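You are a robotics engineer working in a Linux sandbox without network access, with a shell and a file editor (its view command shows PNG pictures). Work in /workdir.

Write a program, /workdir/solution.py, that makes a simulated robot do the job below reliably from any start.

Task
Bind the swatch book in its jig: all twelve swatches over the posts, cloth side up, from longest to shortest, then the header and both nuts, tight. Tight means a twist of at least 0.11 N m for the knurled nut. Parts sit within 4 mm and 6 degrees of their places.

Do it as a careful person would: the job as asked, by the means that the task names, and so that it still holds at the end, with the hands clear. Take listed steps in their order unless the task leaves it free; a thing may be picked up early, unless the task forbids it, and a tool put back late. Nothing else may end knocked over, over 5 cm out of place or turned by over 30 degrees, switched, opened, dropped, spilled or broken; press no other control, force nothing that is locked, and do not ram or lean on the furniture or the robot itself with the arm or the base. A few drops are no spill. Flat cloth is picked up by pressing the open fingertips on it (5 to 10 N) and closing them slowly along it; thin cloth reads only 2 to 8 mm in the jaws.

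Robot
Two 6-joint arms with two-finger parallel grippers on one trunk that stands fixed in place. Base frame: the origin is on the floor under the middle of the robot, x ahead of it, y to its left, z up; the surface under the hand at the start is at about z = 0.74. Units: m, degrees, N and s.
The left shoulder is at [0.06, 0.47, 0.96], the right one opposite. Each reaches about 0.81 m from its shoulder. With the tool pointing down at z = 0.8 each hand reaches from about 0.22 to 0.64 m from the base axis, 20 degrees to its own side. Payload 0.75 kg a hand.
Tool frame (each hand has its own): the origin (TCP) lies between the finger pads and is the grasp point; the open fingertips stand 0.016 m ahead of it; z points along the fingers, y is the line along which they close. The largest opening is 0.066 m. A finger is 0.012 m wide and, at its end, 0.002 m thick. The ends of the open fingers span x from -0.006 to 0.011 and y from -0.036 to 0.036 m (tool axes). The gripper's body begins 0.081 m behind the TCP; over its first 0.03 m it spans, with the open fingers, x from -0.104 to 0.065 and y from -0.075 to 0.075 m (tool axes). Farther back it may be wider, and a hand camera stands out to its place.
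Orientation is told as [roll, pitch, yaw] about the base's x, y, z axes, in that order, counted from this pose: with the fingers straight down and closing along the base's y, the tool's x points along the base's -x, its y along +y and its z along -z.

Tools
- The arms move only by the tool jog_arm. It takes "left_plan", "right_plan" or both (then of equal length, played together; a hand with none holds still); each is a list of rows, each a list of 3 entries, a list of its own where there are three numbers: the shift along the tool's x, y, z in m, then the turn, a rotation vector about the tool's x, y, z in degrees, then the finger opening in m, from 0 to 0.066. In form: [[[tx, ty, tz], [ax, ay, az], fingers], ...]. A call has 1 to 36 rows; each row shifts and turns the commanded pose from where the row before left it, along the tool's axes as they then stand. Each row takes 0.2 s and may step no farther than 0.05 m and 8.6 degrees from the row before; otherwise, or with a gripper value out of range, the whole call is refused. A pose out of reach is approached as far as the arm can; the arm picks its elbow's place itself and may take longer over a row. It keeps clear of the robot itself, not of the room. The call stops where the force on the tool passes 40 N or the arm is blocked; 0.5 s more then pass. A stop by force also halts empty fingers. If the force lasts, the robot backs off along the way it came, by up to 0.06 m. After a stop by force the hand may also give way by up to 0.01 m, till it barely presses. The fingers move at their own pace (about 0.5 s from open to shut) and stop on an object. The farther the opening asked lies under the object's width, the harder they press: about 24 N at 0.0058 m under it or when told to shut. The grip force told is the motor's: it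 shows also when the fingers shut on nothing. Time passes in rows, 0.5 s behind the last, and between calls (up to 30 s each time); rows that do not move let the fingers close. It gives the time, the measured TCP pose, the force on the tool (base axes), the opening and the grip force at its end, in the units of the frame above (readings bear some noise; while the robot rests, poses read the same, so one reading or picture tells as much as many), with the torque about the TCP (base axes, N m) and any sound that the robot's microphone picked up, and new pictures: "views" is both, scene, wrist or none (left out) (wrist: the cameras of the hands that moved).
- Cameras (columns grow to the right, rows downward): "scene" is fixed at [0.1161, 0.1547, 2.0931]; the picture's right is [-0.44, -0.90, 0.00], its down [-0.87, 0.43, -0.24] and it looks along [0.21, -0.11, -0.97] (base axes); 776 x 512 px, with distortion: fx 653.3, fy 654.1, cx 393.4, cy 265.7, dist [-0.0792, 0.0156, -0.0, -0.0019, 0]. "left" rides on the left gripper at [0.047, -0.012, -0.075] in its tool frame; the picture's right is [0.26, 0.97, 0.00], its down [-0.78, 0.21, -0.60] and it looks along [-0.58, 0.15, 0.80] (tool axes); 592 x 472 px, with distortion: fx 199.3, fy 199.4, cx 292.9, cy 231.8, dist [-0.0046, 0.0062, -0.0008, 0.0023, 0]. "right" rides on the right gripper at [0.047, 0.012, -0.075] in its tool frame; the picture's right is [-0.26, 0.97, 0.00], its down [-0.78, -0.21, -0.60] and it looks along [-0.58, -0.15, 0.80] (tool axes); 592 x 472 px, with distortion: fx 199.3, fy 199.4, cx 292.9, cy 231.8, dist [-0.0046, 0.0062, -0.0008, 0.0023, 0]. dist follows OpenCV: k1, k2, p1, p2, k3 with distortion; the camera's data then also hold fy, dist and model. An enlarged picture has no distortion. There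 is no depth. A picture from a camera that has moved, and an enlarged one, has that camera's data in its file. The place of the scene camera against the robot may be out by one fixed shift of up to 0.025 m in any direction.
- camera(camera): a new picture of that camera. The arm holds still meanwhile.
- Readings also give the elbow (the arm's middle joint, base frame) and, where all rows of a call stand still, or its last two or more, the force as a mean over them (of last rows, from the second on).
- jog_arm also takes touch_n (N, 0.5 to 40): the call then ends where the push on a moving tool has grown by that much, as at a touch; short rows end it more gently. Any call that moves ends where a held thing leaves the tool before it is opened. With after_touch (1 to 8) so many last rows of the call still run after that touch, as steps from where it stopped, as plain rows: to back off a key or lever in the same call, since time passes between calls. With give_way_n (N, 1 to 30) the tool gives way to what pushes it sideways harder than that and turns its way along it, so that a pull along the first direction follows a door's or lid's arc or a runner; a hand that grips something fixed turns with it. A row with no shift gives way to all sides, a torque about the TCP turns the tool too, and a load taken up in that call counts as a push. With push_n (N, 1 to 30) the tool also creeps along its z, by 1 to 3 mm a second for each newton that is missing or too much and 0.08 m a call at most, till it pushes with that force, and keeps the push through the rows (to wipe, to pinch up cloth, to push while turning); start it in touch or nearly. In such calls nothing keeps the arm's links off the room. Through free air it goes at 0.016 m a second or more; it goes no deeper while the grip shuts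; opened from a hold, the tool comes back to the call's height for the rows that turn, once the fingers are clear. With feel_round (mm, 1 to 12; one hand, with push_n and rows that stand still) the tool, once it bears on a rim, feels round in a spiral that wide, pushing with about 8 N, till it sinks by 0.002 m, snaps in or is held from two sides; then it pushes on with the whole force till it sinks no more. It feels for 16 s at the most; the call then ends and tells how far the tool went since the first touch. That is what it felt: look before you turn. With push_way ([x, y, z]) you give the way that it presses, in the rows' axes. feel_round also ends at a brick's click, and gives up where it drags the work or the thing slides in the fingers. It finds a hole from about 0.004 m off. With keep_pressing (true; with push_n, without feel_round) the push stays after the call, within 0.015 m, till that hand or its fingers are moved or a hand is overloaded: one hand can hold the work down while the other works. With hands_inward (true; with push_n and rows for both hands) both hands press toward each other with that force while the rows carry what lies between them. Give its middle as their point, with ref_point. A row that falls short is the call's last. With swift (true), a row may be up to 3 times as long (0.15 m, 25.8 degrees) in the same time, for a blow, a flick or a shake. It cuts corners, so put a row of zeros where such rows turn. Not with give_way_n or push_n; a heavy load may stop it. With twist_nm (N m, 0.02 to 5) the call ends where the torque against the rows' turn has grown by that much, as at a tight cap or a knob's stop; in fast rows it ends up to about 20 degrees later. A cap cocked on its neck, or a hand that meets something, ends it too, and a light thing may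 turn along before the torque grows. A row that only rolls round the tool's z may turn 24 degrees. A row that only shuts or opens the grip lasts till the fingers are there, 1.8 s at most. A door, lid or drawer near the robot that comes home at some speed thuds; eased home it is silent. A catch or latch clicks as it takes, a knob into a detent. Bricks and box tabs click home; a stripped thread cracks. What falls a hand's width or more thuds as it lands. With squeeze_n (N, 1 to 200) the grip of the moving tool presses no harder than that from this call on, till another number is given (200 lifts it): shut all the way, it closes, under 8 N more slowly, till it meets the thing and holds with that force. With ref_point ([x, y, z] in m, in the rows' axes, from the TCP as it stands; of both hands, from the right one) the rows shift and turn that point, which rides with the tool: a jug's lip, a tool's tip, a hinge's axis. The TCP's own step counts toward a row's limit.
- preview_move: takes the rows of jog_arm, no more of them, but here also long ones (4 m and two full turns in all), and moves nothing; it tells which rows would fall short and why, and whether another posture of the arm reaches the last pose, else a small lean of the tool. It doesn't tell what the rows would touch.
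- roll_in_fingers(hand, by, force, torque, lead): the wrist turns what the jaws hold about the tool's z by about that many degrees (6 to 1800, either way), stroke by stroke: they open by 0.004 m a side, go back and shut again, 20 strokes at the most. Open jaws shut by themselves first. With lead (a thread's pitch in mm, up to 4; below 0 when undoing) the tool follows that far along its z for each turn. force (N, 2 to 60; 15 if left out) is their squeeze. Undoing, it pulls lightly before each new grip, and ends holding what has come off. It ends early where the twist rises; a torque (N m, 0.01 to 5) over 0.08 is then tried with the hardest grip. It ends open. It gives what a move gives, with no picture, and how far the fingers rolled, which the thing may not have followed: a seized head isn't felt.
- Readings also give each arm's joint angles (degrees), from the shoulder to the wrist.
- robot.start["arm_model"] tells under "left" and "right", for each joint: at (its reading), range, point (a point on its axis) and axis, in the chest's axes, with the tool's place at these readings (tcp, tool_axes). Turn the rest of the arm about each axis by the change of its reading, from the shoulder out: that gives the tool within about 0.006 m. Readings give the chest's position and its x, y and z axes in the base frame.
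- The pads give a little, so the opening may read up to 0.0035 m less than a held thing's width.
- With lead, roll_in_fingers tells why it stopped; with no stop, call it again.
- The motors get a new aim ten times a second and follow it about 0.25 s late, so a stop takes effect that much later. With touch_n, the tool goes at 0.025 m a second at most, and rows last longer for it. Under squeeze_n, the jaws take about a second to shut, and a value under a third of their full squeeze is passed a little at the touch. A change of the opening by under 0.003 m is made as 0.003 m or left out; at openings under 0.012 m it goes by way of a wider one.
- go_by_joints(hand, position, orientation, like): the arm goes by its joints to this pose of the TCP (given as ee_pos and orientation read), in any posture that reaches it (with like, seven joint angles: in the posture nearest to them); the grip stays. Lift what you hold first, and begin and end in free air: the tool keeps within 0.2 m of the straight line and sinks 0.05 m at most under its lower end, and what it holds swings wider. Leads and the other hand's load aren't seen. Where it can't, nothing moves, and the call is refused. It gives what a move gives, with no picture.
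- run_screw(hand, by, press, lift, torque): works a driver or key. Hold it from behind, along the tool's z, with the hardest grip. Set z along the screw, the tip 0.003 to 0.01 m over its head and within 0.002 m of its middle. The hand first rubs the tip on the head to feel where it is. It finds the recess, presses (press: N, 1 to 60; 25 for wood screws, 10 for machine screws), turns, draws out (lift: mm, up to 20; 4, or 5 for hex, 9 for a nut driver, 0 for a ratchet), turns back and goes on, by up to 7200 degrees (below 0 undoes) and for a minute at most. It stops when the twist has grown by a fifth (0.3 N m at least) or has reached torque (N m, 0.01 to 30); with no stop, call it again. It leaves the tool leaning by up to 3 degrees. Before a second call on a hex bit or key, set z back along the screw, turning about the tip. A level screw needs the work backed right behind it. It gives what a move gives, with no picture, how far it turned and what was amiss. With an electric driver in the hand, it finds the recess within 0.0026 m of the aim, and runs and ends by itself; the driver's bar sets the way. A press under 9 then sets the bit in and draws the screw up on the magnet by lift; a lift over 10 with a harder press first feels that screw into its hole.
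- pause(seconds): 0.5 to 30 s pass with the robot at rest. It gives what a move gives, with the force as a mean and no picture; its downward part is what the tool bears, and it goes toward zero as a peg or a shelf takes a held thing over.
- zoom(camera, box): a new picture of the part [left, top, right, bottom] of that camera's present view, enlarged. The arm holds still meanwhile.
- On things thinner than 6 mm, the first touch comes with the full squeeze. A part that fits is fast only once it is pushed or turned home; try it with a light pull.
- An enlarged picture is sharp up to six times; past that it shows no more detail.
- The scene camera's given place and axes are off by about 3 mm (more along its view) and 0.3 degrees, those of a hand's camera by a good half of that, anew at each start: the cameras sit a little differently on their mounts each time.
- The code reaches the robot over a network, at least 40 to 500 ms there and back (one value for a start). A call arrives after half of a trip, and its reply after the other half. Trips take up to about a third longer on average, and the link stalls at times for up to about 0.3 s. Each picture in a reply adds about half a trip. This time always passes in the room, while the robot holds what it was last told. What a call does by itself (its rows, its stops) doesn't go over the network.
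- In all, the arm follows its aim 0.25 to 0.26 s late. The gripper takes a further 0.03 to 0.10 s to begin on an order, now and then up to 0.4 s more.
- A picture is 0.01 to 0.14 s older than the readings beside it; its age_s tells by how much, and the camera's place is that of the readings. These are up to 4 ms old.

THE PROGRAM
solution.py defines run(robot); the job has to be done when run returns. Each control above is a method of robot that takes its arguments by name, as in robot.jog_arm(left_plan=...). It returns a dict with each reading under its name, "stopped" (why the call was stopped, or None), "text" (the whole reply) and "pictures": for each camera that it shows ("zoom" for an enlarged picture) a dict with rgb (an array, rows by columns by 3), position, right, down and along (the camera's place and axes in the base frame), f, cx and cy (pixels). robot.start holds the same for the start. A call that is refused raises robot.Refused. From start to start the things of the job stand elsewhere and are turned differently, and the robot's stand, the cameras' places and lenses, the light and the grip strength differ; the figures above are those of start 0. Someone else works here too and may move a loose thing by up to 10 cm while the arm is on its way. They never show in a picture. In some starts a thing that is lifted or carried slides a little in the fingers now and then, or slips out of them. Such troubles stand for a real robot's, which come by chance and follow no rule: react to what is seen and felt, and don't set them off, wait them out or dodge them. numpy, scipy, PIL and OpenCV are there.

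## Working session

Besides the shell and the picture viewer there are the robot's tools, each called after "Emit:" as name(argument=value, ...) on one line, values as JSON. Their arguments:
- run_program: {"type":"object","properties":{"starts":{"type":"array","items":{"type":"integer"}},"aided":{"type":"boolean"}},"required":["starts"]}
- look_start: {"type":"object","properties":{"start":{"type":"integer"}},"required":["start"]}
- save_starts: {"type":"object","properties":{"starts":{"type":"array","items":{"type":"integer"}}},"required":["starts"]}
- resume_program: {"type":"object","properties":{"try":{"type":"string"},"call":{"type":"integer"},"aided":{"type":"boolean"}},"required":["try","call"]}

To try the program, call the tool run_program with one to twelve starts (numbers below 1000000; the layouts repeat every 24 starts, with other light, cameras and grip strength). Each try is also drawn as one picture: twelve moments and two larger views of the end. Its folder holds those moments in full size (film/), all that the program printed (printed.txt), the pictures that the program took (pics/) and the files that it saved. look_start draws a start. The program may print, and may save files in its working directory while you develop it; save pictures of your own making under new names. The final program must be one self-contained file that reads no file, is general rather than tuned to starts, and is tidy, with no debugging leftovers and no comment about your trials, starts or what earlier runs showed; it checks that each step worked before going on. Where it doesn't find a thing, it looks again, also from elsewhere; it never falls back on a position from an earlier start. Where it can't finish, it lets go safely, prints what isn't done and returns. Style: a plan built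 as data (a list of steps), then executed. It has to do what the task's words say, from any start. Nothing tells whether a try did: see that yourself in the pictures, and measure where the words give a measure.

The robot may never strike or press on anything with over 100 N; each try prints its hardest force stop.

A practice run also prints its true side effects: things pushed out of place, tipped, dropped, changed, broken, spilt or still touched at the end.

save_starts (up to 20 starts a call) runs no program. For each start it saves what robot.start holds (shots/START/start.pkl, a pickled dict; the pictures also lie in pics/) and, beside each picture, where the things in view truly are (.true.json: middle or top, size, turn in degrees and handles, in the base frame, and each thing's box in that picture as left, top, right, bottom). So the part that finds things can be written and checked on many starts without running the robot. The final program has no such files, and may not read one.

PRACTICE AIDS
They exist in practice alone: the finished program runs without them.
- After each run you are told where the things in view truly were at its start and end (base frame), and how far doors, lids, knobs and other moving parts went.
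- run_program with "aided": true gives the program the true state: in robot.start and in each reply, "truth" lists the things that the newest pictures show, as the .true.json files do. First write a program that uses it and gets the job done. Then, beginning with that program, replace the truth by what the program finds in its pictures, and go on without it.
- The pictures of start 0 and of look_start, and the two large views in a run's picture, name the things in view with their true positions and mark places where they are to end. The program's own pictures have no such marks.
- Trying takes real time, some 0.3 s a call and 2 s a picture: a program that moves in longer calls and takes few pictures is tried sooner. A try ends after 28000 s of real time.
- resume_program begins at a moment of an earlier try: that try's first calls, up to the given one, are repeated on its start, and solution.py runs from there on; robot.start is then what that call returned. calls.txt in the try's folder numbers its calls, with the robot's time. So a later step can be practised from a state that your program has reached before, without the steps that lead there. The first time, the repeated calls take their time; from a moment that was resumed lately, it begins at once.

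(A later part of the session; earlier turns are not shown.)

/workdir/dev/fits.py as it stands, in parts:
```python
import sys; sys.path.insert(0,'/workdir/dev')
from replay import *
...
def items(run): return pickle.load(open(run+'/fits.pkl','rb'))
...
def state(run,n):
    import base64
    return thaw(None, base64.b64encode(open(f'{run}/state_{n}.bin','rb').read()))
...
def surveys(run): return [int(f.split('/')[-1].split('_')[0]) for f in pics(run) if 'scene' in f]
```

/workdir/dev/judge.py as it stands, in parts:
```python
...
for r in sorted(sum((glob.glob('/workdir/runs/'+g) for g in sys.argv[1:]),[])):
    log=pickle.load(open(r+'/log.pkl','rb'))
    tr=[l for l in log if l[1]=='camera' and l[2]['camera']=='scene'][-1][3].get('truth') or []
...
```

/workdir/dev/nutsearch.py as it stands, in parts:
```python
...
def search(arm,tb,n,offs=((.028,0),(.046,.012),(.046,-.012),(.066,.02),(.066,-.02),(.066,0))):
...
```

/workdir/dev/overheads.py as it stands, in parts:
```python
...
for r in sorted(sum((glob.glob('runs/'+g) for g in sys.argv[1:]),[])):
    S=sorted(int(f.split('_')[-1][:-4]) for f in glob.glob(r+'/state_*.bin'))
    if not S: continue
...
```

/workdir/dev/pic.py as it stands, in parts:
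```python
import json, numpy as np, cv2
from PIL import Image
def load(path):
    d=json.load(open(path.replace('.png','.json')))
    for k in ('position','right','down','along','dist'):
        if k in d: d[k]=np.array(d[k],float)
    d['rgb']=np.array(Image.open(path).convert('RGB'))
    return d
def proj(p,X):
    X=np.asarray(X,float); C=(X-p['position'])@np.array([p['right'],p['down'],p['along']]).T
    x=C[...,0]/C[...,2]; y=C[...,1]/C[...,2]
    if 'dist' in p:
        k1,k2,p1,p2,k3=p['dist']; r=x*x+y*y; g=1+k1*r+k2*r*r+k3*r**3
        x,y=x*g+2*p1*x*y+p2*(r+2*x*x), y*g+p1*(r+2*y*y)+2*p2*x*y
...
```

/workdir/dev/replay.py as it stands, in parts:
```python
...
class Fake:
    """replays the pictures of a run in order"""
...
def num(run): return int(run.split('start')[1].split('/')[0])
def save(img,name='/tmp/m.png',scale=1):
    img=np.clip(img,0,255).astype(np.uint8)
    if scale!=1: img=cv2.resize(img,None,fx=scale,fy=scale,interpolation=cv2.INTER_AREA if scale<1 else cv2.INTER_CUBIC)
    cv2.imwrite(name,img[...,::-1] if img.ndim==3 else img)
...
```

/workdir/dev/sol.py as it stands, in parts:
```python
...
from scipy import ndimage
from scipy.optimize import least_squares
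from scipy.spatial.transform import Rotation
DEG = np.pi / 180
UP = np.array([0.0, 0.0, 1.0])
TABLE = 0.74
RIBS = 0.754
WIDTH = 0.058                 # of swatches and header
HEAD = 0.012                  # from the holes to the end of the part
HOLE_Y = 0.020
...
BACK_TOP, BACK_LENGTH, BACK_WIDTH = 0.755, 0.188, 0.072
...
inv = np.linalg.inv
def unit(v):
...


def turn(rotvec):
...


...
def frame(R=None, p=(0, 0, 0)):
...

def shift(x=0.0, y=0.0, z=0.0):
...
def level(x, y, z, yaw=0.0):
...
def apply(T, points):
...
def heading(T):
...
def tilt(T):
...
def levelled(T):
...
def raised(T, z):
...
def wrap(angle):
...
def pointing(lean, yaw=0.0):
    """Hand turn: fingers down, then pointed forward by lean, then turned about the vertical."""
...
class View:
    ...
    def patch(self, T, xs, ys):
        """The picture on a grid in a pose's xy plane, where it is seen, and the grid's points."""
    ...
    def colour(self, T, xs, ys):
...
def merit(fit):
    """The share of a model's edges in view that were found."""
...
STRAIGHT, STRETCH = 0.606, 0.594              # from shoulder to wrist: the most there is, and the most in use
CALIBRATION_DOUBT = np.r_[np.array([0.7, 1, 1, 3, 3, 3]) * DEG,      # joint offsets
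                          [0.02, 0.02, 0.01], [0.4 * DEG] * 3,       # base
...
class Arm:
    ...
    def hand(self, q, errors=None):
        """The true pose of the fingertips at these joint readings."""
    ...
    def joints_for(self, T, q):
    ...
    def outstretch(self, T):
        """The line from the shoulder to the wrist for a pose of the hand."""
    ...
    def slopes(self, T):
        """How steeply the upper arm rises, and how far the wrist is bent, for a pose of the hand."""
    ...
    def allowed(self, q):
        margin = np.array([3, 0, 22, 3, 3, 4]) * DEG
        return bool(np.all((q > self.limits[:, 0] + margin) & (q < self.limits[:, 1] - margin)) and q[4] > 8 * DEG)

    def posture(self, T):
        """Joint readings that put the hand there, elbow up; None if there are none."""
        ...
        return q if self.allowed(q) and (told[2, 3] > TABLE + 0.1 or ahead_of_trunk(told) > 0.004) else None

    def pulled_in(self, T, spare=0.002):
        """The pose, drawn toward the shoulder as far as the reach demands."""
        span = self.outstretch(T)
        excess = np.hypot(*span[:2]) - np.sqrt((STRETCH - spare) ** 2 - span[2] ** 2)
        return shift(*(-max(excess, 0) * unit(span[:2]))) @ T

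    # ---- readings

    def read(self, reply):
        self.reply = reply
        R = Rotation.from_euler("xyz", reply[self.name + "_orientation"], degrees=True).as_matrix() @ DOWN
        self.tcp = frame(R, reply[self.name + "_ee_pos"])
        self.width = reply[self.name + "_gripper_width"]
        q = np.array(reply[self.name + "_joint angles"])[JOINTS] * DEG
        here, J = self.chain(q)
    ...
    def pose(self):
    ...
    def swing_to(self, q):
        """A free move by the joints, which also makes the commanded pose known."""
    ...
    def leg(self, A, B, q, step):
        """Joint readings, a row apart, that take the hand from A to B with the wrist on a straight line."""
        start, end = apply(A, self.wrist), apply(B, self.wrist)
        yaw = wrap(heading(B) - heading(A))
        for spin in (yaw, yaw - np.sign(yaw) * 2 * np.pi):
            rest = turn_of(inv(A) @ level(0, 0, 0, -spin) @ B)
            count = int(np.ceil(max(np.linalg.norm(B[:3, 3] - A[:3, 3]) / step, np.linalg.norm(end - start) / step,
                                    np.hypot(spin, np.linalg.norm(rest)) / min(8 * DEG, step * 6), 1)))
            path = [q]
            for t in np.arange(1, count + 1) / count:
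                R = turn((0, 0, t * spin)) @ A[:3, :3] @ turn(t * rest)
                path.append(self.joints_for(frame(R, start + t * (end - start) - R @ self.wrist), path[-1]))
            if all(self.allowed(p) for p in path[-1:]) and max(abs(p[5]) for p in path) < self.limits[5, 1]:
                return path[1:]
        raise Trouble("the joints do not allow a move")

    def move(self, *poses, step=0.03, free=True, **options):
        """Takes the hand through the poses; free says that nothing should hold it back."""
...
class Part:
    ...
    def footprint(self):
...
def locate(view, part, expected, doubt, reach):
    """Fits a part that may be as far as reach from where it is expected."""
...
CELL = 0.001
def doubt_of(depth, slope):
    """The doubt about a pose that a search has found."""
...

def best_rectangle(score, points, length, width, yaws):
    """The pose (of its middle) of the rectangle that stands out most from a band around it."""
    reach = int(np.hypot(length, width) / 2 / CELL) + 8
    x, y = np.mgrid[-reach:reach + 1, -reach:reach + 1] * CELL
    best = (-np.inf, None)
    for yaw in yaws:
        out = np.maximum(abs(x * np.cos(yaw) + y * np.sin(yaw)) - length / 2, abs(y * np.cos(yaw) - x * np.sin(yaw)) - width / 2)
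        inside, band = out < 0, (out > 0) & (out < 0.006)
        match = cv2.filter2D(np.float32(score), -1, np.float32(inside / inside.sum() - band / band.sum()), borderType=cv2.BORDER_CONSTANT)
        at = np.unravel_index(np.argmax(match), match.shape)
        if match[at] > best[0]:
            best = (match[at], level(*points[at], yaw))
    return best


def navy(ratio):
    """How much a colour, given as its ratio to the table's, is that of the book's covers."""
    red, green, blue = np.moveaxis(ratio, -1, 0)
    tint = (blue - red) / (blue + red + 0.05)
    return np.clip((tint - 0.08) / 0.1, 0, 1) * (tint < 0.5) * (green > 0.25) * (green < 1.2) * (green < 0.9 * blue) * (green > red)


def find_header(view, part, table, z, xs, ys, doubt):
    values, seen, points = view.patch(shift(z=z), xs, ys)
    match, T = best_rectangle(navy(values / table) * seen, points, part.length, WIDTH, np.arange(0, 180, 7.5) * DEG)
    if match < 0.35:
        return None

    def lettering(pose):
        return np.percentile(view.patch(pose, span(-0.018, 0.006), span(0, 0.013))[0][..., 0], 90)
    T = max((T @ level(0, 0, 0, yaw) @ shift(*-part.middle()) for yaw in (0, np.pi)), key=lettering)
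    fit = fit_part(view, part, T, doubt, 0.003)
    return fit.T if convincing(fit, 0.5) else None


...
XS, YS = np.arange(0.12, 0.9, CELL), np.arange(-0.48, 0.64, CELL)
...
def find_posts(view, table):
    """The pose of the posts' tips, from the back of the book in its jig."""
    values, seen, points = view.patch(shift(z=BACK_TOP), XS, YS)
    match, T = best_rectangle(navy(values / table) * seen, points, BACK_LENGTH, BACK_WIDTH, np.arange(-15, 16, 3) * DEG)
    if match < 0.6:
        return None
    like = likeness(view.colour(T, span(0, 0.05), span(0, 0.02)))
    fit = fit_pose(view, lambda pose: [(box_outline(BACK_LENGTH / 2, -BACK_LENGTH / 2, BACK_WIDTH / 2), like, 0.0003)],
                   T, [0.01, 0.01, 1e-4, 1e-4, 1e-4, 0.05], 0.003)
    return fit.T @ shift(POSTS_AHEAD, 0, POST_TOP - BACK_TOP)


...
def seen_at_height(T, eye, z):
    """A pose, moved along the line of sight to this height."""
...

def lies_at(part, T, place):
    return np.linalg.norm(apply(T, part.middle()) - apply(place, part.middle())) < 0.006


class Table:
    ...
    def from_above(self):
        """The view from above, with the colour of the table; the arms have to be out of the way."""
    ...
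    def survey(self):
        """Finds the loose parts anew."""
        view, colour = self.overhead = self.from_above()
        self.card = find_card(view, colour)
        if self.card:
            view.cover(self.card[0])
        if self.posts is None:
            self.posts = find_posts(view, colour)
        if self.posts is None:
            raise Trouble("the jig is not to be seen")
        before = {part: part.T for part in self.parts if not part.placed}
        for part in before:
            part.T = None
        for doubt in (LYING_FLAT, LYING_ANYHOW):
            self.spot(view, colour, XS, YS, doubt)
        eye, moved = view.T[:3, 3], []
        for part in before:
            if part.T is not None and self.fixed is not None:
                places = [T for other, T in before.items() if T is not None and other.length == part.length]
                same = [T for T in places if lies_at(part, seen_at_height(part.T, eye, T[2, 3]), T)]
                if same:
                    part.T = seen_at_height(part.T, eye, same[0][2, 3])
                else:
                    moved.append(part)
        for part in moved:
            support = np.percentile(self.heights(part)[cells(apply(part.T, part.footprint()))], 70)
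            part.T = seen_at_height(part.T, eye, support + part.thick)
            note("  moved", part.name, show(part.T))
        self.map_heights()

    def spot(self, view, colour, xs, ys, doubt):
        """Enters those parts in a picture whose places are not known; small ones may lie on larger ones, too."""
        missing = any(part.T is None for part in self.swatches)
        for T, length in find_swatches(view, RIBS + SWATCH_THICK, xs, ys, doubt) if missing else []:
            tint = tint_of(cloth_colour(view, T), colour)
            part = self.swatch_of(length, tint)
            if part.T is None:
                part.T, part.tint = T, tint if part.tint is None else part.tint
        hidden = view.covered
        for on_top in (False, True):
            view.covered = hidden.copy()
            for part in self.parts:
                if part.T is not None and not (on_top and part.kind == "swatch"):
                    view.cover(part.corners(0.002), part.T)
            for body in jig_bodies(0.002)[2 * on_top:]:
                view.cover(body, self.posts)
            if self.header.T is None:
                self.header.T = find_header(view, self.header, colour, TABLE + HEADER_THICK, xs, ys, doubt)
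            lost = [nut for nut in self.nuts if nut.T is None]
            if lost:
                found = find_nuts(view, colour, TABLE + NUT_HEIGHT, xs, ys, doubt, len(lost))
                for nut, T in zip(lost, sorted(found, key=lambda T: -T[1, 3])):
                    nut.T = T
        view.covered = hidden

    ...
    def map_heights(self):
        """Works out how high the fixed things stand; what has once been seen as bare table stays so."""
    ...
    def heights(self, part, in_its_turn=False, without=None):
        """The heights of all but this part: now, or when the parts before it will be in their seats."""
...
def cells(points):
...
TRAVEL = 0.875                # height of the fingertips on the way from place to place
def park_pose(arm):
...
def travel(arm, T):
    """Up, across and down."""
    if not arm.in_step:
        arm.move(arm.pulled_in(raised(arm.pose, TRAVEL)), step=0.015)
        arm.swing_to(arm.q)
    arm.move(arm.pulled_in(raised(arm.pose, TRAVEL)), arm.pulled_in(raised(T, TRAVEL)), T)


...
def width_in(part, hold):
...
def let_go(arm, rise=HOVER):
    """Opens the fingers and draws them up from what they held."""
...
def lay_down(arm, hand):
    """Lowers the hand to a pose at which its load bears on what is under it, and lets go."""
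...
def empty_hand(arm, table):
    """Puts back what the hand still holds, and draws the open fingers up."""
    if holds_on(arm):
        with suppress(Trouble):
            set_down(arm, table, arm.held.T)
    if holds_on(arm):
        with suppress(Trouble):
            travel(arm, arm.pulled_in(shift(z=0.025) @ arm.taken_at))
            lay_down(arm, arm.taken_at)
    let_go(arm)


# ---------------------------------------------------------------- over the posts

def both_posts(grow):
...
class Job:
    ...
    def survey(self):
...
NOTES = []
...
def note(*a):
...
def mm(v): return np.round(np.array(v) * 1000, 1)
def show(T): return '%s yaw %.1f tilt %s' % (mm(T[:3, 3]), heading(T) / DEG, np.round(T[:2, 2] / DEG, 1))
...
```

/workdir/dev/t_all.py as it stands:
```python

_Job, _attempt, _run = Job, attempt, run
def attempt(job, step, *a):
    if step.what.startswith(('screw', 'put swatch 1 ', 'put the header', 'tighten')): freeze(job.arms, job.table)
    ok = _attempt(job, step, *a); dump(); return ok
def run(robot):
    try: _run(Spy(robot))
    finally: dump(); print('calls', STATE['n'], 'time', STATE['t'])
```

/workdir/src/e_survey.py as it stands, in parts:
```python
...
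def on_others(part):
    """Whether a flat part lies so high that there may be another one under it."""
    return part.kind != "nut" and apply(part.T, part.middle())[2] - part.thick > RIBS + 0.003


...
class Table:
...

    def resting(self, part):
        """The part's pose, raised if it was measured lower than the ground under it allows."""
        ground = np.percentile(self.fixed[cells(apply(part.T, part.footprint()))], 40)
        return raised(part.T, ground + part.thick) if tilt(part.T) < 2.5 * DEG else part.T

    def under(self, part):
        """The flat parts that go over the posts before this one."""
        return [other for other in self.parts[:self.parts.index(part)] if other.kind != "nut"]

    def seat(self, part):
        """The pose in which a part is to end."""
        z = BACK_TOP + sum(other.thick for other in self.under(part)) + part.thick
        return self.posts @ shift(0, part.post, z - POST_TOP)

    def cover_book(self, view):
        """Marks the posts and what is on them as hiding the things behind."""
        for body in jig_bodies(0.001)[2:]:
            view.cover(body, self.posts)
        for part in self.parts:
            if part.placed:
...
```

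```bash
cd /workdir; sed -n '/DROP swatch 6/,/^394/p' runs/034_start92/notes.txt | grep -v '    fit\|post score' | cut -c1-170 | head -60; cat dev/replay.py | head -40; cat > /tmp/ov.py <<'EOF'
import sys; sys.path.insert(0,'/workdir/dev')
from fits import *
ims=[]
for a in sys.argv[1:]:
    tag,n=a.split(':'); r='runs/'+tag.replace('_','_start'); n=int(n)
    log=pickle.load(open(r+'/log.pkl','rb')); calls=[l[0] for l in log if l[1]=='camera' and l[2]['camera']=='scene']
    k=max(i for i,c in enumerate(calls) if c<=n)
    S=sorted(int(f.split('_')[-1][:-4]) for f in glob.glob(r+'/state_*.bin'))
    arms,tb=state(r,S[0]); tb.robot=Fake(r,surveys(r)[k]); view,colour=tb.from_above()
    x,y=tb.posts[:2,3]
    ims.append(view.patch(shift(z=.755),np.arange(x-0.3,x+0.12,0.0008),np.arange(y-0.17,y+0.2,0.0008))[0][::-1,::-1])
cv2.imwrite('/tmp/m.png',np.hstack(ims)[...,::-1].clip(0,255).astype('uint8'))
EOF
cp /tmp/ov.py dev/ov.py; python3 dev/ov.py 034_92:372 034_92:439 034_93:437 034_94:82
```

```text
303 t428 DROP swatch 6 [396.5 118.4 891.1]
303 t428 !!!! Stopped('forced drop')
315 t436   moved swatch 6 [451.2 100.7 745. ] yaw -5.3 tilt [-0. -0.]
315 t436 LIES green swatch [0.399, 0.11, 0.742] -95.0 0 [0.74, 0.745] | SEEN (array([402.4, 105.2, 745. ]), -5, 0)
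315 t436 ==== STEP put swatch 6 over the posts 1
317 t446   stack swatch 5 [-1.   1.1  0.3] [ 0.  -0.1 -0.3] [1.   1.   0.48 0.   1.  ] [0.75 0.97 1.   0.   1.  ]
317 t446 == LEG swatch 6 left cost 11.8 lean 15 [451.2 100.7 745. ] yaw -5.3 tilt [-0. -0.] 
319 t449   refit swatch 6 [0.3 0.6 0.4] [ 0.2 -0.2  0.5]
321 t451   refit swatch 6 [0.1 0.4 0. ] [-0.3 -0.2 -0.9]
322 t452   down 2.5 [ 1.  -1.9  6. ]
323 t453   grip 56.9 32.7 [ 0.9 -1.4  3.8]
325 t455   inspect [0.1 1.4 0.2] [ 0.2 -0.5  1.1] at [450.7 101.2 772.2] yaw -5.1 tilt [-0.1 -0.2] depth 2.1
328 t459   inspect [ 0.1  0.  -0. ] [-0.   0.  -0.1] at [502.8  18.5 820.6] yaw 0.6 tilt [ 0.3 -0.4] depth 2.1
328 t459   posts [0.4 1.1 0.4]
330 t462   inspect [-0.1 -0.   0. ] [-0.  0.  0.] at [529.8  16.9 842.3] yaw 0.3 tilt [-0.  -0.3] depth 2.1
330 t462    settle 0 [-2.3 -0.8  1.6] 0.0
331 t462    settle 1 [-1.2  1.  -2.6] 0.0
332 t463    settle 2 [ 0.9  0.6 -0.6] 0.0
333 t464    lowered [ 0.5 -0.2  0.4]
334 t464   inspect [ 0.1  0.  -0. ] [-0. -0. -0.] at [532.8  16.6 830.8] yaw 0.3 tilt [-0. -0.] depth 2.0
334 t464   DEPTH swatch 6 left 0 8.0 7.6 [ 0.5 -0.4]
335 t466    lowered [ 0.7 -0.6  5.4]
336 t466   inspect [-0.1 -0.1  2. ] [-0.3 -1.5 -0.1] at [532.7  16.1 828.5] yaw 0.3 tilt [-1.7  0.4] depth 2.2
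336 t466   DEPTH swatch 6 left 0 17.0 9.7 [ 0.4 -0.8]
337 t472    lowered [-0.6  0.8 -6.1]
338 t472   inspect [-0.4 -0.3  6.6] [-0.7 -5.5 -0.2] at [530.9  17.4 823.8] yaw -0.4 tilt [-6.4  0.5] depth 2.2
338 t472   DEPTH swatch 6 left 1.3 17.0 14.3 [-1.4  0.5]
339 t473    lowered [ 0.8 -1.8  0.8]
340 t473   inspect [-0.1  0.   0. ] [-0.1 -0.1 -0. ] at [533.   15.1 811.8] yaw -0.1 tilt [-3.3  3. ] depth 2.1
340 t473   DEPTH swatch 6 left 0 27.3 25.5 [ 0.7 -1.8]
341 t474    lowered [ 1.  -1.6  2.1]
342 t474   inspect [ 0.1 -0.  -0. ] [ 0.  -0.1  0. ] at [533.2  15.2 802.8] yaw 0.2 tilt [-2.8  2.6] depth 2.0
342 t474   DEPTH swatch 6 left 0 37.7 34.6 [ 0.9 -1.8]
343 t476    lowered [ 1.2 -0.8  0.5]
344 t476   inspect [ 0.1 -0.  -0.1] [0.  0.1 0. ] at [533.4  16.4 790.8] yaw 0.1 tilt [-2.3  2.1] depth 2.1
344 t476   DEPTH swatch 6 left 0 48.0 46.8 [ 1.2 -0.5]
347 t478   stack swatch 6 [ 0.8 -0.6  0.2] [ 0.  -0.5 -0.4] [1.   1.   0.55 0.   1.  ] [0.75 0.91 1.   0.   1.  ]
347 t478 ==== STEP put swatch 7 over the posts 0
347 t478 == LEG swatch 7 right cost 3.1 lean 30 [ 581.6 -176.8  759. ] yaw 5.9 tilt [0. 0.] 
350 t490   refit swatch 7 [ 0.5 -0.1  0.5] [-0.1 -0.4 -0.2]
352 t491   refit swatch 7 [ 0.1 -0.2  0.1] [-0.2 -0.3 -0. ]
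353 t492   down 2.5 [1.6 0.  1.7]
354 t493   grip 56.9 32.5 [ 1.4 -0.6  0.8]
356 t495   inspect [-0.6 -0.1 -0. ] [-0.1 -0.3 -0.2] at [ 579.2 -178.   786.6] yaw 5.8 tilt [ 0.3 -0.1] depth 3.9
359 t499   inspect [-0.1 -0.   0.1] [0.1 0.2 0.3] at [496.1  13.1 819.7] yaw 0.5 tilt [0.4 0.1] depth 4.2
359 t499   posts [ 0.8 -0.3  0.1]
360 t501 DROP swatch 7 [429.8  30.1 855.3]
360 t501 !!!! Stopped('forced drop')
372 t509   moved swatch 7 [495.2  13.1 790.7] yaw 0.2 tilt [0.  0.1]
372 t509 LIES teal swatch [0.448, 0.017, 0.787] -90.0 0 [0.785, 0.79] | SEEN (array([451.2,  12.9, 790.7]), 0, 0)
372 t509 ==== STEP put swatch 7 over the posts 1
372 t509 == LEG swatch 7 left cost 1.6 lean 15 [495.2  13.1 790.7] yaw 0.2 tilt [0.  0.1] STOP [394.5 108.6 745. ] yaw -15.0 tilt [0. 0.]
374 t519   refit swatch 7 [ 0.8  0.4 -0.6] [ 0.1 -0.5  0.2]
376 t521   refit swatch 7 [ 0.   0.2 -0.1] [-0.2 -0.1 -0.3]
377 t522    settle 0 [ 1.8 -2.8  4.4] 0.0
378 t523    settle 1 [-0.4  0.3 -2.5] 0.1
379 t524    settle 2 [-1.  -0.5  1.7] 0.1
380 t524    settle 3 [-1.   0.3 -1.5] 0.1
380 t524   down -1.2 [-1.   0.3 -1.5]
381 t526   grip 57.2 32.2 [-1.5  0.5 -2.7]
import sys, glob, json, pickle
sys.path.insert(0,'/workdir/dev')
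from pic import load
from sol import *
np.set_printoptions(precision=2, suppress=True, linewidth=200)
class Fake:
    """replays the pictures of a run in order"""
    def __init__(s, run, first=1):
        s.fs=[f for f in sorted(glob.glob(run+'/pics/*.png')) if int(f.split('/')[-1].split('_')[0])>=first]; s.fs.sort(key=lambda f:int(f.split('/')[-1].split('_')[0]))
    def camera(s,camera): return {'pictures':{camera:load(s.fs.pop(0))}}
    def zoom(s,camera,box): return {'pictures':{'zoom':load(s.fs.pop(0))}}
def truth(s):
    return json.load(open(f'/workdir/shots/{s%24}/pics/000_scene.true.json'))['things']
def true_pose(t):
    T=level(*t['centre'][:2],t['foot_top_z'][1],np.radians(t['yaw']+90))
    return T if 'nut' in t['name'] else T@shift(t['size'][1]/2-.012)
SURVEYS=sorted(glob.glob('/workdir/runs/01[01]_start*'))
def num(run): return int(run.split('start')[1].split('/')[0])
def save(img,name='/tmp/m.png',scale=1):
    img=np.clip(img,0,255).astype(np.uint8)
    if scale!=1: img=cv2.resize(img,None,fx=scale,fy=scale,interpolation=cv2.INTER_AREA if scale<1 else cv2.INTER_CUBIC)
    cv2.imwrite(name,img[...,::-1] if img.ndim==3 else img)
def grid(ims,cols):
    h=max(i.shape[0] for i in ims); w=max(i.shape[1] for i in ims)
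    out=np.zeros((h*((len(ims)+cols-1)//cols),w*cols,3),np.float32)
    for k,i in enumerate(ims):
        if i.ndim==2: i=np.repeat(i[...,None],3,2)
        out[k//cols*h:k//cols*h+i.shape[0],k%cols*w:k%cols*w+i.shape[1]]=i
    return out
```

View /tmp/m.png

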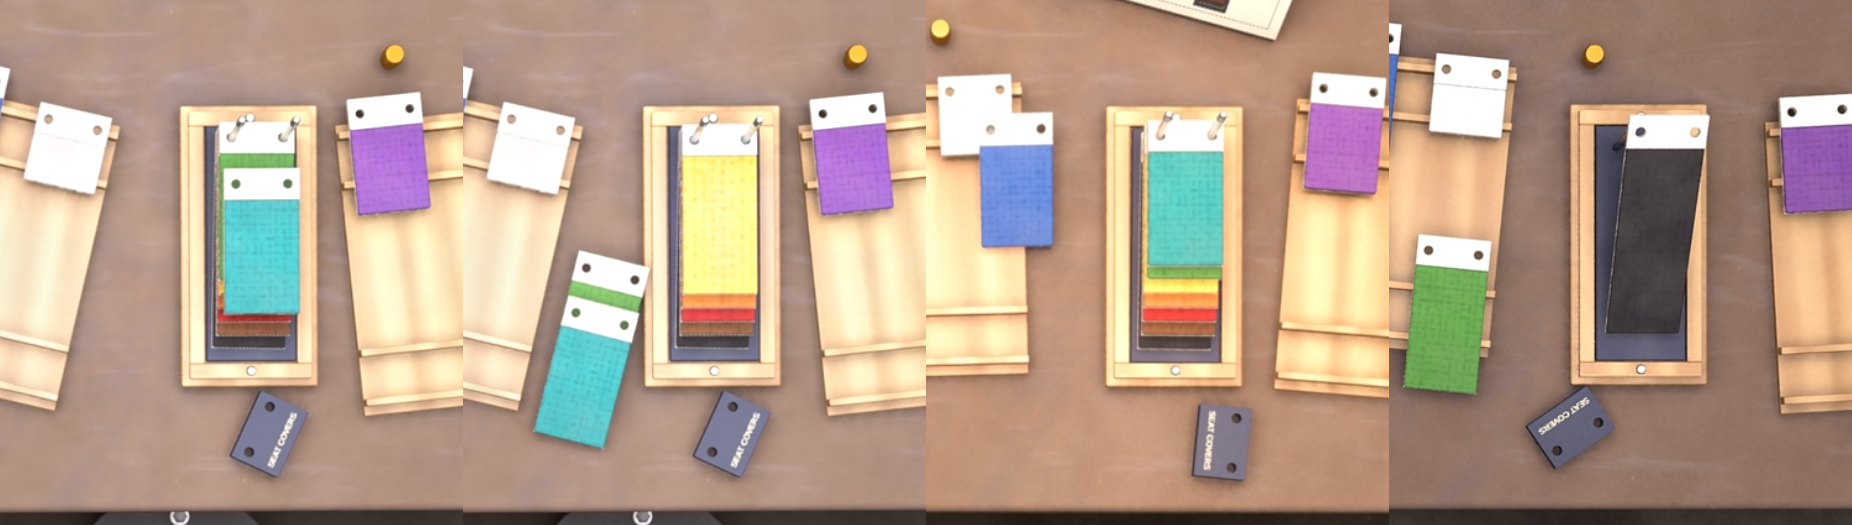

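```bash
cd /workdir; cp -r src /tmp/src_bak7; python3 - <<'EOF'
def sub(p, old, new):
    s=open(p).read(); assert s.count(old)==1,(p,old,s.count(old)); open(p,'w').write(s.replace(old,new))
def between(p,a,b,new):
    s=open(p).read(); i=s.index(a); j=s.index(b,i); open(p,'w').write(s[:i]+new+s[j:])
p='src/c_arm.py'
sub(p,"CALIBRATION_DOUBT = np.r_[","LEAST_BEND = 11 * DEG                         # of the wrist, which cannot be moved through straight\nCALIBRATION_DOUBT = np.r_[")
sub(p,"and q[4] > 8 * DEG)","and q[4] > 4 * DEG)")
between(p,"    def pulled_in(","    # ---- readings",'''    def pulled_in(self, T, spare=0.002):
        """The pose, drawn toward the shoulder as far as the reach demands, and turned down to keep the wrist bent."""
        for _ in range(8):
            span = self.outstretch(T)
            excess = np.hypot(*span[:2]) - np.sqrt((STRETCH - spare) ** 2 - span[2] ** 2)
            T = shift(*(-max(excess, 0) * unit(span[:2]))) @ T
            lack = LEAST_BEND - self.slopes(T)[1]
            if lack < 0.2 * DEG:
                break
            T = frame(turn(0.7 * lack * unit(np.cross(UP, span))) @ T[:3, :3], T[:3, 3])
        return T

''')
sub(p,'''                path.append(self.joints_for(frame(R, start + t * (end - start) - R @ self.wrist), path[-1]))
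            if all(self.allowed(p) for p in path[-1:]) and max(''','''                T = frame(R, start + t * (end - start) - R @ self.wrist)
                path.append(self.joints_for(T if self.slopes(T)[1] > LEAST_BEND else self.pulled_in(T), path[-1]))
            if self.allowed(path[-1]) and max(''')
p='src/f_calibrate.py'
sub(p,'''    if not arm.in_step:
        arm.move(arm.pulled_in(raised(arm.pose, TRAVEL)), step=0.015)
        arm.swing_to(arm.q)
''','''    if not arm.in_step:
        with suppress(Trouble):
            arm.move(arm.pulled_in(raised(arm.pose, TRAVEL)), step=0.015)
        arm.swing_to(arm.q if arm.allowed(arm.q) else arm.posture(park_pose(arm)))
''')
p='src/h_carry.py'
sub(p,'''            lay_down(arm, arm.taken_at)
    let_go(arm)
''','''            lay_down(arm, arm.taken_at)
    try:
        let_go(arm)
    except Trouble:
        arm.in_step = False
''')
EOF
dev/build.sh dev/t_all.py; cat dev/synth.py | head -40; cat > /tmp/bend.py <<'EOF'
import sys; sys.path.insert(0,'/workdir/dev')
from fits import *
import sol
r='runs/034_start95'; arms,tb=state(r,min(int(f.split('_')[-1][:-4]) for f in glob.glob(r+'/state_*.bin')))
log=pickle.load(open(r+'/log.pkl','rb')); arm=arms[0]; arm.read(log[60][3]); arm.in_step=True
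def follow(path,*a,**k):
    for q in path[::2]: T=arm.hand(q); print((q/DEG).round(),mm(T[:3,3]),round(arm.slopes(T)[1]/DEG))
arm.follow=follow
print(arm.errors[:6]/DEG)
travel(arm, arm.pulled_in(level(.68,.42,.756+.02,-10*DEG)@shift(z=-0.005)@pointing(57*DEG)))
EOF
python3 /tmp/bend.py
```

```text
import sys,time,copy; sys.path.insert(0,'/workdir/dev')
from replay import *
def synth(s):
    class R: start=pickle.load(open(f'/workdir/shots/{s}/start.pkl','rb'))
    arms=[Arm(R,h) for h in('left','right')]; tb=pickle.load(open('/tmp/tables.pkl','rb'))[s]; tr=truth(s)
    names='black brown red orange yellow green teal blue purple pink beige white'.split()
    g=lambda n:[t for t in tr if t['name'].startswith(n)]
    off=np.mean([p.T[:2,3]-true_pose(g(n)[0])[:2,3] for p,n in zip(tb.swatches,names) if g(n)],axis=0)
    for a in arms: a.errors[6:8]=off
    return arms,tb
def lean_of(G): return round(np.arctan2(np.hypot(G[0,2],G[1,2])*np.sign(G[:2,2]@-G[:2,0]),-G[2,2])/DEG)
def tell(l):
    p=l.part; o='%s%d'%(l.arm.name[0],lean_of(l.hold))
    if p.kind=='nut': o+='[az%d o%d z%.0f]'%(wrap(heading(p.T@l.grasp)-l.arm.azimuth(p.T))/DEG,l.opening*1000,l.grasp[2,3]*1000)
    elif abs(heading(l.grasp))>.01: o+='[y%d]'%round(heading(l.grasp)/DEG)
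    if l.stop is not None: o+='>%s>%s%d'%('rib' if l.stop[2,3]>.757 else '%.2f,%.2f'%tuple(l.stop[:2,3]),l.then.arm.name[0],lean_of(l.then.hold))
    return o+'(%.0f)'%l.cost
def check(s):
    arms,tb=synth(s)
    out=[]; t0=time.time()
    for _ in range(5):
        l=next(filter(None,(way_aside(arms,tb,p) for p in tb.nuts+[tb.header] if gets_shut_in(arms,tb,p))),None)
        if not l: break
        out.append('EARLY%d:'%tb.parts.index(l.part)+tell(l)); l.part.T=l.stop
    for k,p in enumerate(tb.parts):
        try:
            for n in range(5):
                l=next_leg(arms,tb,p)
                if l.cost>(8 if k<12 else 6) or l.part is not p or n>1: out.append('%d:'%tb.parts.index(l.part)+tell(l))
                elif l.stop is not None: out.append('%d>'%k)
                if l.part.kind=='swatch' and l.part.T[2,3]>.755: tb.slots.append(l.part.T@shift(*l.part.middle()))
                if l.stop is None: break
                l.part.T=l.stop
        except Trouble as e: out.append('%d:FAIL'%k)
        p.T=tb.seat(p); p.placed=True
    return '%d %s %.0fs'%(s,' '.join(out),time.time()-t0)
if __name__=='__main__':
    from multiprocessing import Pool
    cv2.setNumThreads(1)
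    for r in Pool(2).imap(check,list(map(int,sys.argv[1:])) or range(24)): print(r,flush=True)
[-0.05 -0.03  0.1   0.97 -0.57  4.96]
[ 46.  61.  53. -68.  35.  81.] [625.7  46.8 805.5] 35
[ 46.  56.  54. -62.  37.  75.] [625.7  46.8 851.8] 37
[ 43.  51.  60. -60.  35.  72.] [630.   73.4 874.7] 34
[ 38.  45.  70. -60.  28.  70.] [638.4 126.5 874.2] 28
[ 32.  40.  77. -56.  23.  64.] [646.5 179.6 873.8] 22
[ 26.  37.  82. -46.  18.  51.] [654.3 232.9 873.7] 18
[ 19.  35.  85. -28.  16.  29.] [661.9 286.2 873.8] 15
[13. 34. 85. -6. 16.  3.] [669.3 339.7 874.1] 16
[  6.  34.  83.  10.  21. -17.] [676.5 393.2 874.6] 20
[  3.  37.  83.  18.  20. -27.] [680. 420. 849.] 20
[  3.  43.  84.  27.  14. -36.] [680. 420. 797.] 14
```

```bash
cd /workdir; sed -i 's/level(.68,.42,.756+.02,-10\*DEG)/level(.68,.42,.756+.02,-60*DEG)/' /tmp/bend.py; python3 /tmp/bend.py; sed -i 's/level(.68,.42,.756+.02,-60\*DEG)/level(.68,.42,.756+.02,50*DEG)/' /tmp/bend.py; python3 /tmp/bend.py
```

```text
[-0.05 -0.03  0.1   0.97 -0.57  4.96]
[ 46.  61.  53. -68.  35.  81.] [625.7  46.8 805.5] 35
[ 46.  56.  54. -62.  37.  75.] [625.7  46.8 851.8] 37
[ 43.  51.  60. -62.  32.  71.] [632.3  65.9 875. ] 32
[ 37.  46.  70. -65.  20.  70.] [644.  104.2 875. ] 20
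[ 31.  42.  75. -48.  11.  47.] [653.9 143.1 875. ] 11
[ 25.  41.  76.  12.  12. -19.] [662.1 182.7 875. ] 12
[ 18.  39.  83.  81.  14. -96.] [668.5 223.1 875. ] 13
[  11.   39.   83.   79.   24. -100.] [673.5 264.5 875. ] 24
[   4.   41.   80.   74.   35. -103.] [676.9 307.2 875. ] 35
[  -2.   43.   75.   69.   46. -104.] [679.  351.2 875. ] 46
[  -8.   48.   67.   64.   57. -105.] [679.9 396.7 875. ] 57
[ -11.   53.   62.   64.   62. -108.] [680. 420. 849.] 61
[ -11.   58.   61.   66.   60. -113.] [680. 420. 797.] 59
[-0.05 -0.03  0.1   0.97 -0.57  4.96]
[ 46.  61.  53. -68.  35.  81.] [625.7  46.8 805.5] 35
[ 46.  56.  54. -62.  37.  75.] [625.7  46.8 851.8] 37
[ 44.  53.  56. -61.  40.  75.] [635.9  77.  875. ] 39
[ 40.  51.  60. -64.  43.  81.] [653.1 137.3 875. ] 43
[ 36.  50.  63. -66.  46.  85.] [666.1 197.1 875. ] 46
[ 32.  49.  64. -66.  50.  89.] [675.  255.9 875. ] 50
[ 28.  49.  65. -66.  54.  91.] [680.1 313.  875. ] 54
[ 24.  49.  64. -65.  58.  93.] [681.6 367.9 875. ] 58
[ 20.  50.  62. -64.  63.  95.] [680. 420. 875.] 62
[ 20.  55.  63. -67.  60. 100.] [680. 420. 823.] 60
[ 20.  61.  61. -70.  59. 105.] [680. 420. 771.] 58
```

```bash
cd /workdir; cat > dev/ed.py <<'EOF'
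def sub(p, old, new):
    p='/workdir/src/'+p; s=open(p).read(); assert s.count(old)==1,(p,old,s.count(old)); open(p,'w').write(s.replace(old,new))
def between(p,a,b,new):
    p='/workdir/src/'+p; s=open(p).read(); i=s.index(a); j=s.index(b,i) if b else len(s); open(p,'w').write(s[:i]+new+s[j:])
EOF
PYTHONPATH=dev python3 - <<'EOF'
from ed import *
p='c_arm.py'
sub(p,"def pulled_in(self, T, spare=0.002):","def pulled_in(self, T, spare=0.002, bend=LEAST_BEND):")
sub(p,"lack = LEAST_BEND - self","lack = bend - self")
sub(p,"        yaw = wrap(heading(B) - heading(A))\n","        yaw = wrap(heading(B) - heading(A))\n        bend = min(self.slopes(A)[1], self.slopes(B)[1], 22 * DEG) - 2 * DEG\n")
sub(p,"T if self.slopes(T)[1] > LEAST_BEND else self.pulled_in(T), path[-1]","T if self.slopes(T)[1] > bend else self.pulled_in(T, bend=bend), path[-1]")

p='d_parts.py'
between(p,"def best_rectangle(","def navy(",'''def rectangles(score, points, length, width, yaws, white=None):
    """For each yaw, how well a rectangle can stand out from a band around it, and the pose of its middle; the best first.

    With a map of whiteness, the front end of the rectangle is the head of a swatch.
    """
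    reach = int(np.hypot(length, width) / 2 / CELL) + 8
    x, y = np.mgrid[-reach:reach + 1, -reach:reach + 1] * CELL

    def mean(values, *regions):
        kernel = sum(sign * region / region.sum() for sign, region in zip((1, -1), regions))
        return cv2.filter2D(np.float32(values), -1, np.float32(kernel), borderType=cv2.BORDER_CONSTANT)
    found = []
    for yaw in yaws:
        ahead = x * np.cos(yaw) + y * np.sin(yaw)
        out = np.maximum(abs(ahead) - length / 2, abs(y * np.cos(yaw) - x * np.sin(yaw)) - width / 2)
        head = (out < 0) & (ahead > length / 2 - 2 * HEAD) & (white is not None)
        match = mean(score, (out < 0) & ~head, (out > 0) & (out < 0.006))
        if head.any():
            match = (2 * match + mean(white, head)) / 3
        at = np.unravel_index(np.argmax(match), match.shape)
        found.append((match[at], level(*points[at], yaw)))
    return sorted(found, key=lambda pair: -pair[0])


''')
sub(p,"match, T = best_rectangle(navy(values / table) * seen, points, part.length, WIDTH, np.arange(0, 180, 7.5) * DEG)","match, T = rectangles(navy(values / table) * seen, points, part.length, WIDTH, np.arange(0, 180, 7.5) * DEG)[0]")
p='e_survey.py'
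sub(p,"match, T = best_rectangle(navy(values / table) * seen, points, BACK_LENGTH, BACK_WIDTH, np.arange(-15, 16, 3) * DEG)","match, T = rectangles(navy(values / table) * seen, points, BACK_LENGTH, BACK_WIDTH, np.arange(-15, 16, 3) * DEG)[0]")
sub('a_geometry.py',"import least_squares","import least_squares, linprog")

sub(p,'''def lies_at(part, T, place):''','''def to_fit_colour(view, table, part):
    """Level poses in which a flat part would best cover what there is of its colour."""
    values, seen, points = view.patch(shift(z=RIBS + 0.015), XS, YS)
    ratio = cv2.GaussianBlur(values, (0, 0), 1) / table
    if part.kind == "header":
        own, white = navy(ratio), None
    else:
        off = np.log(ratio + 0.2) - part.tint
        own = np.exp(-(np.linalg.norm(off - 0.6 * off.mean(-1, keepdims=True), axis=-1) / 0.22) ** 2)
        white = np.clip((ratio[..., 2] - 1.5) / 0.2, 0, 1) * seen
    found = rectangles(own * seen, points, part.length, WIDTH, np.arange(0, 360, 9) * DEG, white)
    return [T @ shift(*-part.middle()) for match, T in found[:4] if match > 0.35]


def come_to_rest(part, T, eye, ground, tips):
    """The pose of a flat part that lies on the points of the ground and the tips which it hides from the eye at this pose."""
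    middle, hidden = levelled(T) @ shift(*part.middle()), []
    for points, margin in ((ground, -0.003), (tips, 0.01)):
        x, y, _ = apply(inv(middle), eye + (points - eye) * (middle[2, 3] - eye[2]) / (points[:, 2:] - eye[2])).T
        hidden.append(np.c_[x, y, points[:, 2]][(abs(x) < part.length / 2 + margin) & (abs(y) < WIDTH / 2 + margin)])
    x, y, z = np.vstack(hidden + [(0, 0, TABLE)]).T
    ahead, aside, height = linprog((0, 0, 1), -np.c_[x, y, np.ones_like(x)], -z, bounds=[(-0.7, 0.7)] * 2 + [(0, None)]).x
    origin, front, left = (seen_at_height(middle @ shift(x, y), eye, height + part.thick + ahead * x + aside * y)[:3, 3]
                           for x, y in ((0, 0), (0.02, 0), (0, 0.02)))
    along, up = unit(front - origin), unit(np.cross(front - origin, left - origin))
    return frame(np.c_[along, np.cross(up, along), up], origin) @ shift(*-part.middle())


def lies_at(part, T, place):''')
between(p,"        eye, moved = view.T[:3, 3], []","    def spot(",'''        if self.fixed is not None:
            self.compare(view, colour, before)
        self.map_heights()

    def compare(self, view, colour, before):
        """Gives the parts that lie as before their known heights, and works out on what the others have come to lie."""
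        eye, changed = view.T[:3, 3], {}
        for part in before:
            seen, part.T = part.T, None
            for T in (T for other, T in before.items() if T is not None and other.length == part.length):
                if seen is not None and lies_at(part, seen_at_height(seen, eye, T[2, 3]), T):
                    part.T = seen_at_height(seen, eye, T[2, 3]) if tilt(T) < 2.5 * DEG else T
            if part.T is None:
                changed[part] = seen
        for part, seen in changed.items():
            if part.kind != "nut":
                part.T = self.place_of(view, part, to_fit_colour(view, colour, part) if seen is None else [seen])
            elif seen is not None:
                part.T = seen_at_height(seen, eye, np.percentile(self.heights(part)[cells(apply(seen, part.footprint()))], 70) + part.thick)
            note("  moved", part.name, seen is not None, part.T is not None and show(part.T))
        covers = [apply(part.T, part.footprint())[:, :2] for part in changed if part.T is not None and part.kind != "nut"]
        for part in changed:
            if part.T is None and before[part] is not None:
                if any(np.linalg.norm(cover - before[part][:2, 3], axis=1).min() < 0.03 for cover in covers):
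                    part.T = before[part]

    def place_of(self, view, part, outlines):
        """The pose of a flat part that shows at one of these outlines, on the ground or leaning on the posts; None if none fits."""
        ground = np.stack(list(np.meshgrid(XS, YS, indexing="ij")) + [self.heights(part)], -1)[::3, ::3].reshape(-1, 3)
        tips = apply(self.posts, [(0, -HOLE_Y, 0), (0, HOLE_Y, 0)])
        fits = [locate(view, part, come_to_rest(part, T, view.T[:3, 3], ground, tips[:count]), doubt_of(1e-4, 0.03), 0.012)
                for T in outlines for count in (0, 2)]
        note("  place", part.name, ["%.2f/%.0f" % (merit(fit), tilt(fit.T) / DEG) for fit in fits])
        best = max(fits, key=merit, default=None)
        return None if best is None or merit(best) < 0.55 else best.T if tilt(best.T) > 2.5 * DEG else levelled(best.T)

''')
EOF
dev/build.sh dev/t_all.py; cat > dev/resurvey.py <<'EOF'
"""replays the survey after each forced/real drop from the last frozen state; prints truth vs found. args: run globs"""
import sys,time,re; sys.path.insert(0,'/workdir/dev')
from fits import *
import sol
def one(r):
    out=[]; ims=[]
    log=pickle.load(open(r+'/log.pkl','rb')); calls=[l for l in log if l[1]=='camera' and l[2]['camera']=='scene']
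    S=sorted(int(f.split('_')[-1][:-4]) for f in glob.glob(r+'/state_*.bin'))
    for line in open(r+'/notes.txt'):
        if ' DROP ' not in line: continue
        n=int(line.split()[0]); name=re.search(r'DROP (.*?) \[',line).group(1)
        ks=[i for i,c in enumerate(calls) if c[0]>n]
        if not ks or ks[0]==len(calls)-1: continue
        k=ks[0]; arms,tb=state(r,max(s for s in S if s<=n)); part=[p for p in tb.parts if p.name==name][0]
        tb.robot=Fake(r,surveys(r)[k]); del sol.NOTES[:]; t0=time.time(); tb.survey()
        tr=[t for t in calls[k][3]['truth'] if abs(t['size'][1]-part.length)<.002 and 'nut' not in t['name']]
        first=calls[1][3]['truth']; a0,t0b=state(r,S[0])
        off=np.median([apply(p.T,p.middle())[:2]-t['centre'][:2] for p in t0b.swatches for t in first if abs(t['size'][1]-p.length)<.002],axis=0)
        o='%s:%d %s '%(r[5:].replace('start',''),n,name)
        if tr: t=tr[0]; o+='true z%.0f tilt %d'%(t['centre'][2]*1000,t['tilt'])
        if part.T is not None and tr:
            c=apply(part.T,part.middle()-part.thick/2*UP); o+=' | err %s yaw %.0f tilt %.0f'%(mm(c-np.r_[t['centre'][:2]+off,t['centre'][2]]).round(),wrap(heading(part.T)-(t['yaw']+90)*DEG)/DEG,tilt(part.T)/DEG)
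        o+=' LOST '+str([p.name for p in tb.parts if p.T is None]) if any(p.T is None for p in tb.parts) else ''
        out.append(o+' '+' '.join(x.split('place')[1] for x in sol.NOTES if 'place' in x).replace("'",'')+' %.0fs'%(time.time()-t0))
    return '\n'.join(out)
if __name__=='__main__':
    from multiprocessing import Pool
    cv2.setNumThreads(1)
    for o in Pool(2).imap(one,sorted(sum((glob.glob('runs/'+g) for g in sys.argv[1:]),[]))): print(o,flush=True)
EOF
OMP_NUM_THREADS=1 python3 dev/resurvey.py '034_start9[234]'
```

```text
034_92:144 swatch 3 true z756 tilt 6 | err [-1.  2.  6.] yaw 1 tilt 5  swatch 3 [0.98/5, 0.98/5] 7s
034_92:198 swatch 4 true z761 tilt 0 | err [-0. -0. -4.] yaw 1 tilt 0  swatch 4 [0.99/1, 0.99/1]  swatch 6 [0.54/10, 0.54/10, 0.35/9, 0.35/9, 0.59/0, 0.59/0, 0.26/10, 0.26/10] 18s
034_92:303 swatch 6 true z742 tilt 0 | err [-0. -0.  0.] yaw -0 tilt 0  swatch 6 [1.00/1, 1.00/1] 7s
034_92:360 swatch 7 true z787 tilt 0 | err [-0.  0.  1.] yaw 0 tilt 0  swatch 7 [1.00/1, 1.00/1] 7s
034_93:88 swatch 1 true z756 tilt 0 | err [-0.  0.  0.] yaw -1 tilt 0  7s
034_93:251 swatch 4 true z802 tilt 18 | err [-2.  1.  7.] yaw 0 tilt 24  swatch 4 [0.80/8, 1.00/24, 0.76/7, 0.95/25, 0.32/2, 0.28/29, 0.24/1, 0.31/31] 16s
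034_93:303 swatch 5 true z742 tilt 0 | err [-0.  1.  0.] yaw -0 tilt 0  swatch 5 [1.00/2, 1.00/2] 7s
034_93:425 swatch 8 true z757 tilt 11 | err [0. 0. 1.] yaw -1 tilt 6  swatch 8 [0.78/21, 0.78/21, 0.91/6, 0.91/6, 0.44/17, 0.44/17, 0.26/4, 0.26/4] 14s
034_94:70 swatch 1 true z798 tilt 28 | err [-0. -0. -0.] yaw -0 tilt 28  swatch 1 [0.76/8, 0.98/28, 0.72/7, 0.97/28, 0.31/0, 0.36/29, 0.36/1, 0.34/28] 15s
```

```bash
cd /workdir; PYTHONPATH=dev python3 - <<'EOF'
from ed import *
p='e_survey.py'
between(p,"    def compare(","    def place_of(",'''    def compare(self, view, colour, before):
        """Works out on what the parts that have moved have come to lie. A flat part that does not show may be covered."""
        eye, moved = view.T[:3, 3], {}
        for part in before:
            seen, part.T = part.T, before[part] if part.T is None and part.kind != "nut" else None
            for T in (T for other, T in before.items() if T is not None and other.length == part.length):
                if seen is not None and lies_at(part, seen_at_height(seen, eye, T[2, 3]), T):
                    part.T = seen_at_height(seen, eye, T[2, 3]) if tilt(T) < 2.5 * DEG else T
            if part.T is None:
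                moved[part] = seen
        for part, seen in moved.items():
            if part.kind != "nut":
                part.T = self.place_of(view, part, to_fit_colour(view, colour, part) if seen is None else [seen])
            elif seen is not None:
                part.T = seen_at_height(seen, eye, np.percentile(self.heights(part)[cells(apply(seen, part.footprint()))], 70) + part.thick)
            note("  moved", part.name, seen is not None, part.T is not None and show(part.T))

''')
sub(p,'''    if part.kind == "header":
        own, white = navy(ratio), None
''','''    if part.kind == "header":
        own, white = navy(ratio), None
    elif part.tint is None:
        return []
''')
between(p,"    def resting(","    def under(",'''    def resting(self, part):
        """The part's pose, raised if it was measured lower than the ground under it allows."""
        ground = np.percentile(self.fixed[cells(apply(part.T, part.footprint()))], 40)
        return shift(z=max(ground + part.thick - apply(part.T, part.middle())[2], 0)) @ part.T

    def beneath(self, part, hold):
        """For each other flat part that the fingers would come down on, how far it lies below this one."""
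        half = width_in(part, hold) / 2
        tips = [(x, side * y, 0) for x in (-0.008, 0, 0.008) for y in (half - 0.002, half + 0.005) for side in (-1, 1)]
        tips, gaps = apply(part.T @ level(hold[0, 3], 0, -part.thick, heading(hold)), tips), {}
        for other in self.parts:
            if other is not part and other.T is not None and "nut" not in (part.kind, other.kind):
                x, y, z = (apply(inv(other.T), tips) - other.middle()).T
                over = (abs(x) < other.length / 2) & (abs(y) < WIDTH / 2) & (z > -0.0035)
                if over.any():
                    gaps[other] = max(z[over].min(), 0)
        return gaps

''')
sub(p,'''    """Whether a flat part lies so high that there may be another one under it."""
    return part.kind != "nut" and apply(part.T, part.middle())[2] - part.thick > RIBS + 0.003''','''    """Whether a flat part lies so high that it has to be resting on other parts."""
    return part.kind != "nut" and apply(part.T, part.middle())[2] - part.thick > RIBS + 0.003''')
EOF
grep -n "toppled\|on_others\|sink" src/*.py | cut -c1-170
```

```text
src/d_parts.py:33:    def toppled(self):
src/e_survey.py:88:def on_others(part):
src/g_route.py:24:    sink: float = 0.0         # how much deeper than that the fingers take a nut, in case it slides
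src/g_route.py:125:def toppled_holds(leans, yaws):
src/g_route.py:132:    if part.toppled():
src/g_route.py:170:    sinks = np.array([0.0035, 0.002, 0])
src/g_route.py:171:    poses = np.array([shift(z=-sink) for sink in sinks]) @ room.rest @ leg.grasp
src/g_route.py:174:    return replace(leg, sink=sinks[k]) if leg.arm.posture(poses[k]) is not None else leg
src/g_route.py:258:    """A leg that stands a toppled nut up by a quarter turn of the hand, or else lays it where that can be done."""
src/g_route.py:260:    steep, any_way = toppled_holds((50, 52, 54), [0]) + toppled_holds((-36, -38, -40), [180]), toppled_holds(range(-10, 51, 10), (0, 90, 180, 270))
src/g_route.py:269:    if part.toppled():
src/g_route.py:272:    direct = cheapest(replace(first, cost=first.cost + final.cost + 12 * on_others(part)) for first, final in zip(firsts, finals))
src/g_route.py:282:    if part.toppled():
src/g_route.py:293:    if np.linalg.norm(part.T[:2, 3] - table.posts[:2, 3]) > 0.2 or part.toppled():
src/g_route.py:294:        return part.toppled()
src/h_carry.py:60:def sink_for(leg):
src/h_carry.py:64:        return leg.sink
src/h_carry.py:65:    if on_others(part):
src/h_carry.py:82:    sink = sink_for(leg)
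src/h_carry.py:83:    arm.move(within_reach(arm, goal(-sink)), step=0.008, free=False)
src/h_carry.py:84:    if sink < 0:
src/h_carry.py:85:        arm.settle(goal(-sink), across=0.003, height=0.0007, tries=3)
src/h_carry.py:86:    note("  down", mm(sink), mm(arm.miss(goal(-sink))))
src/h_carry.py:88:    note("  grip", mm(arm.width), arm.reply[arm.name + "_finger_force"], mm(arm.miss(goal(-sink))))
src/h_carry.py:100:        if last_try or inv(arm.load)[2, 3] < leg.hold[2, 3] + 0.0025 - min(sink_for(leg), 0):
src/j_job.py:102:            elif not self.stack_seen and due.kind != "nut" and self.table.under(due) and not on_others(due):
```

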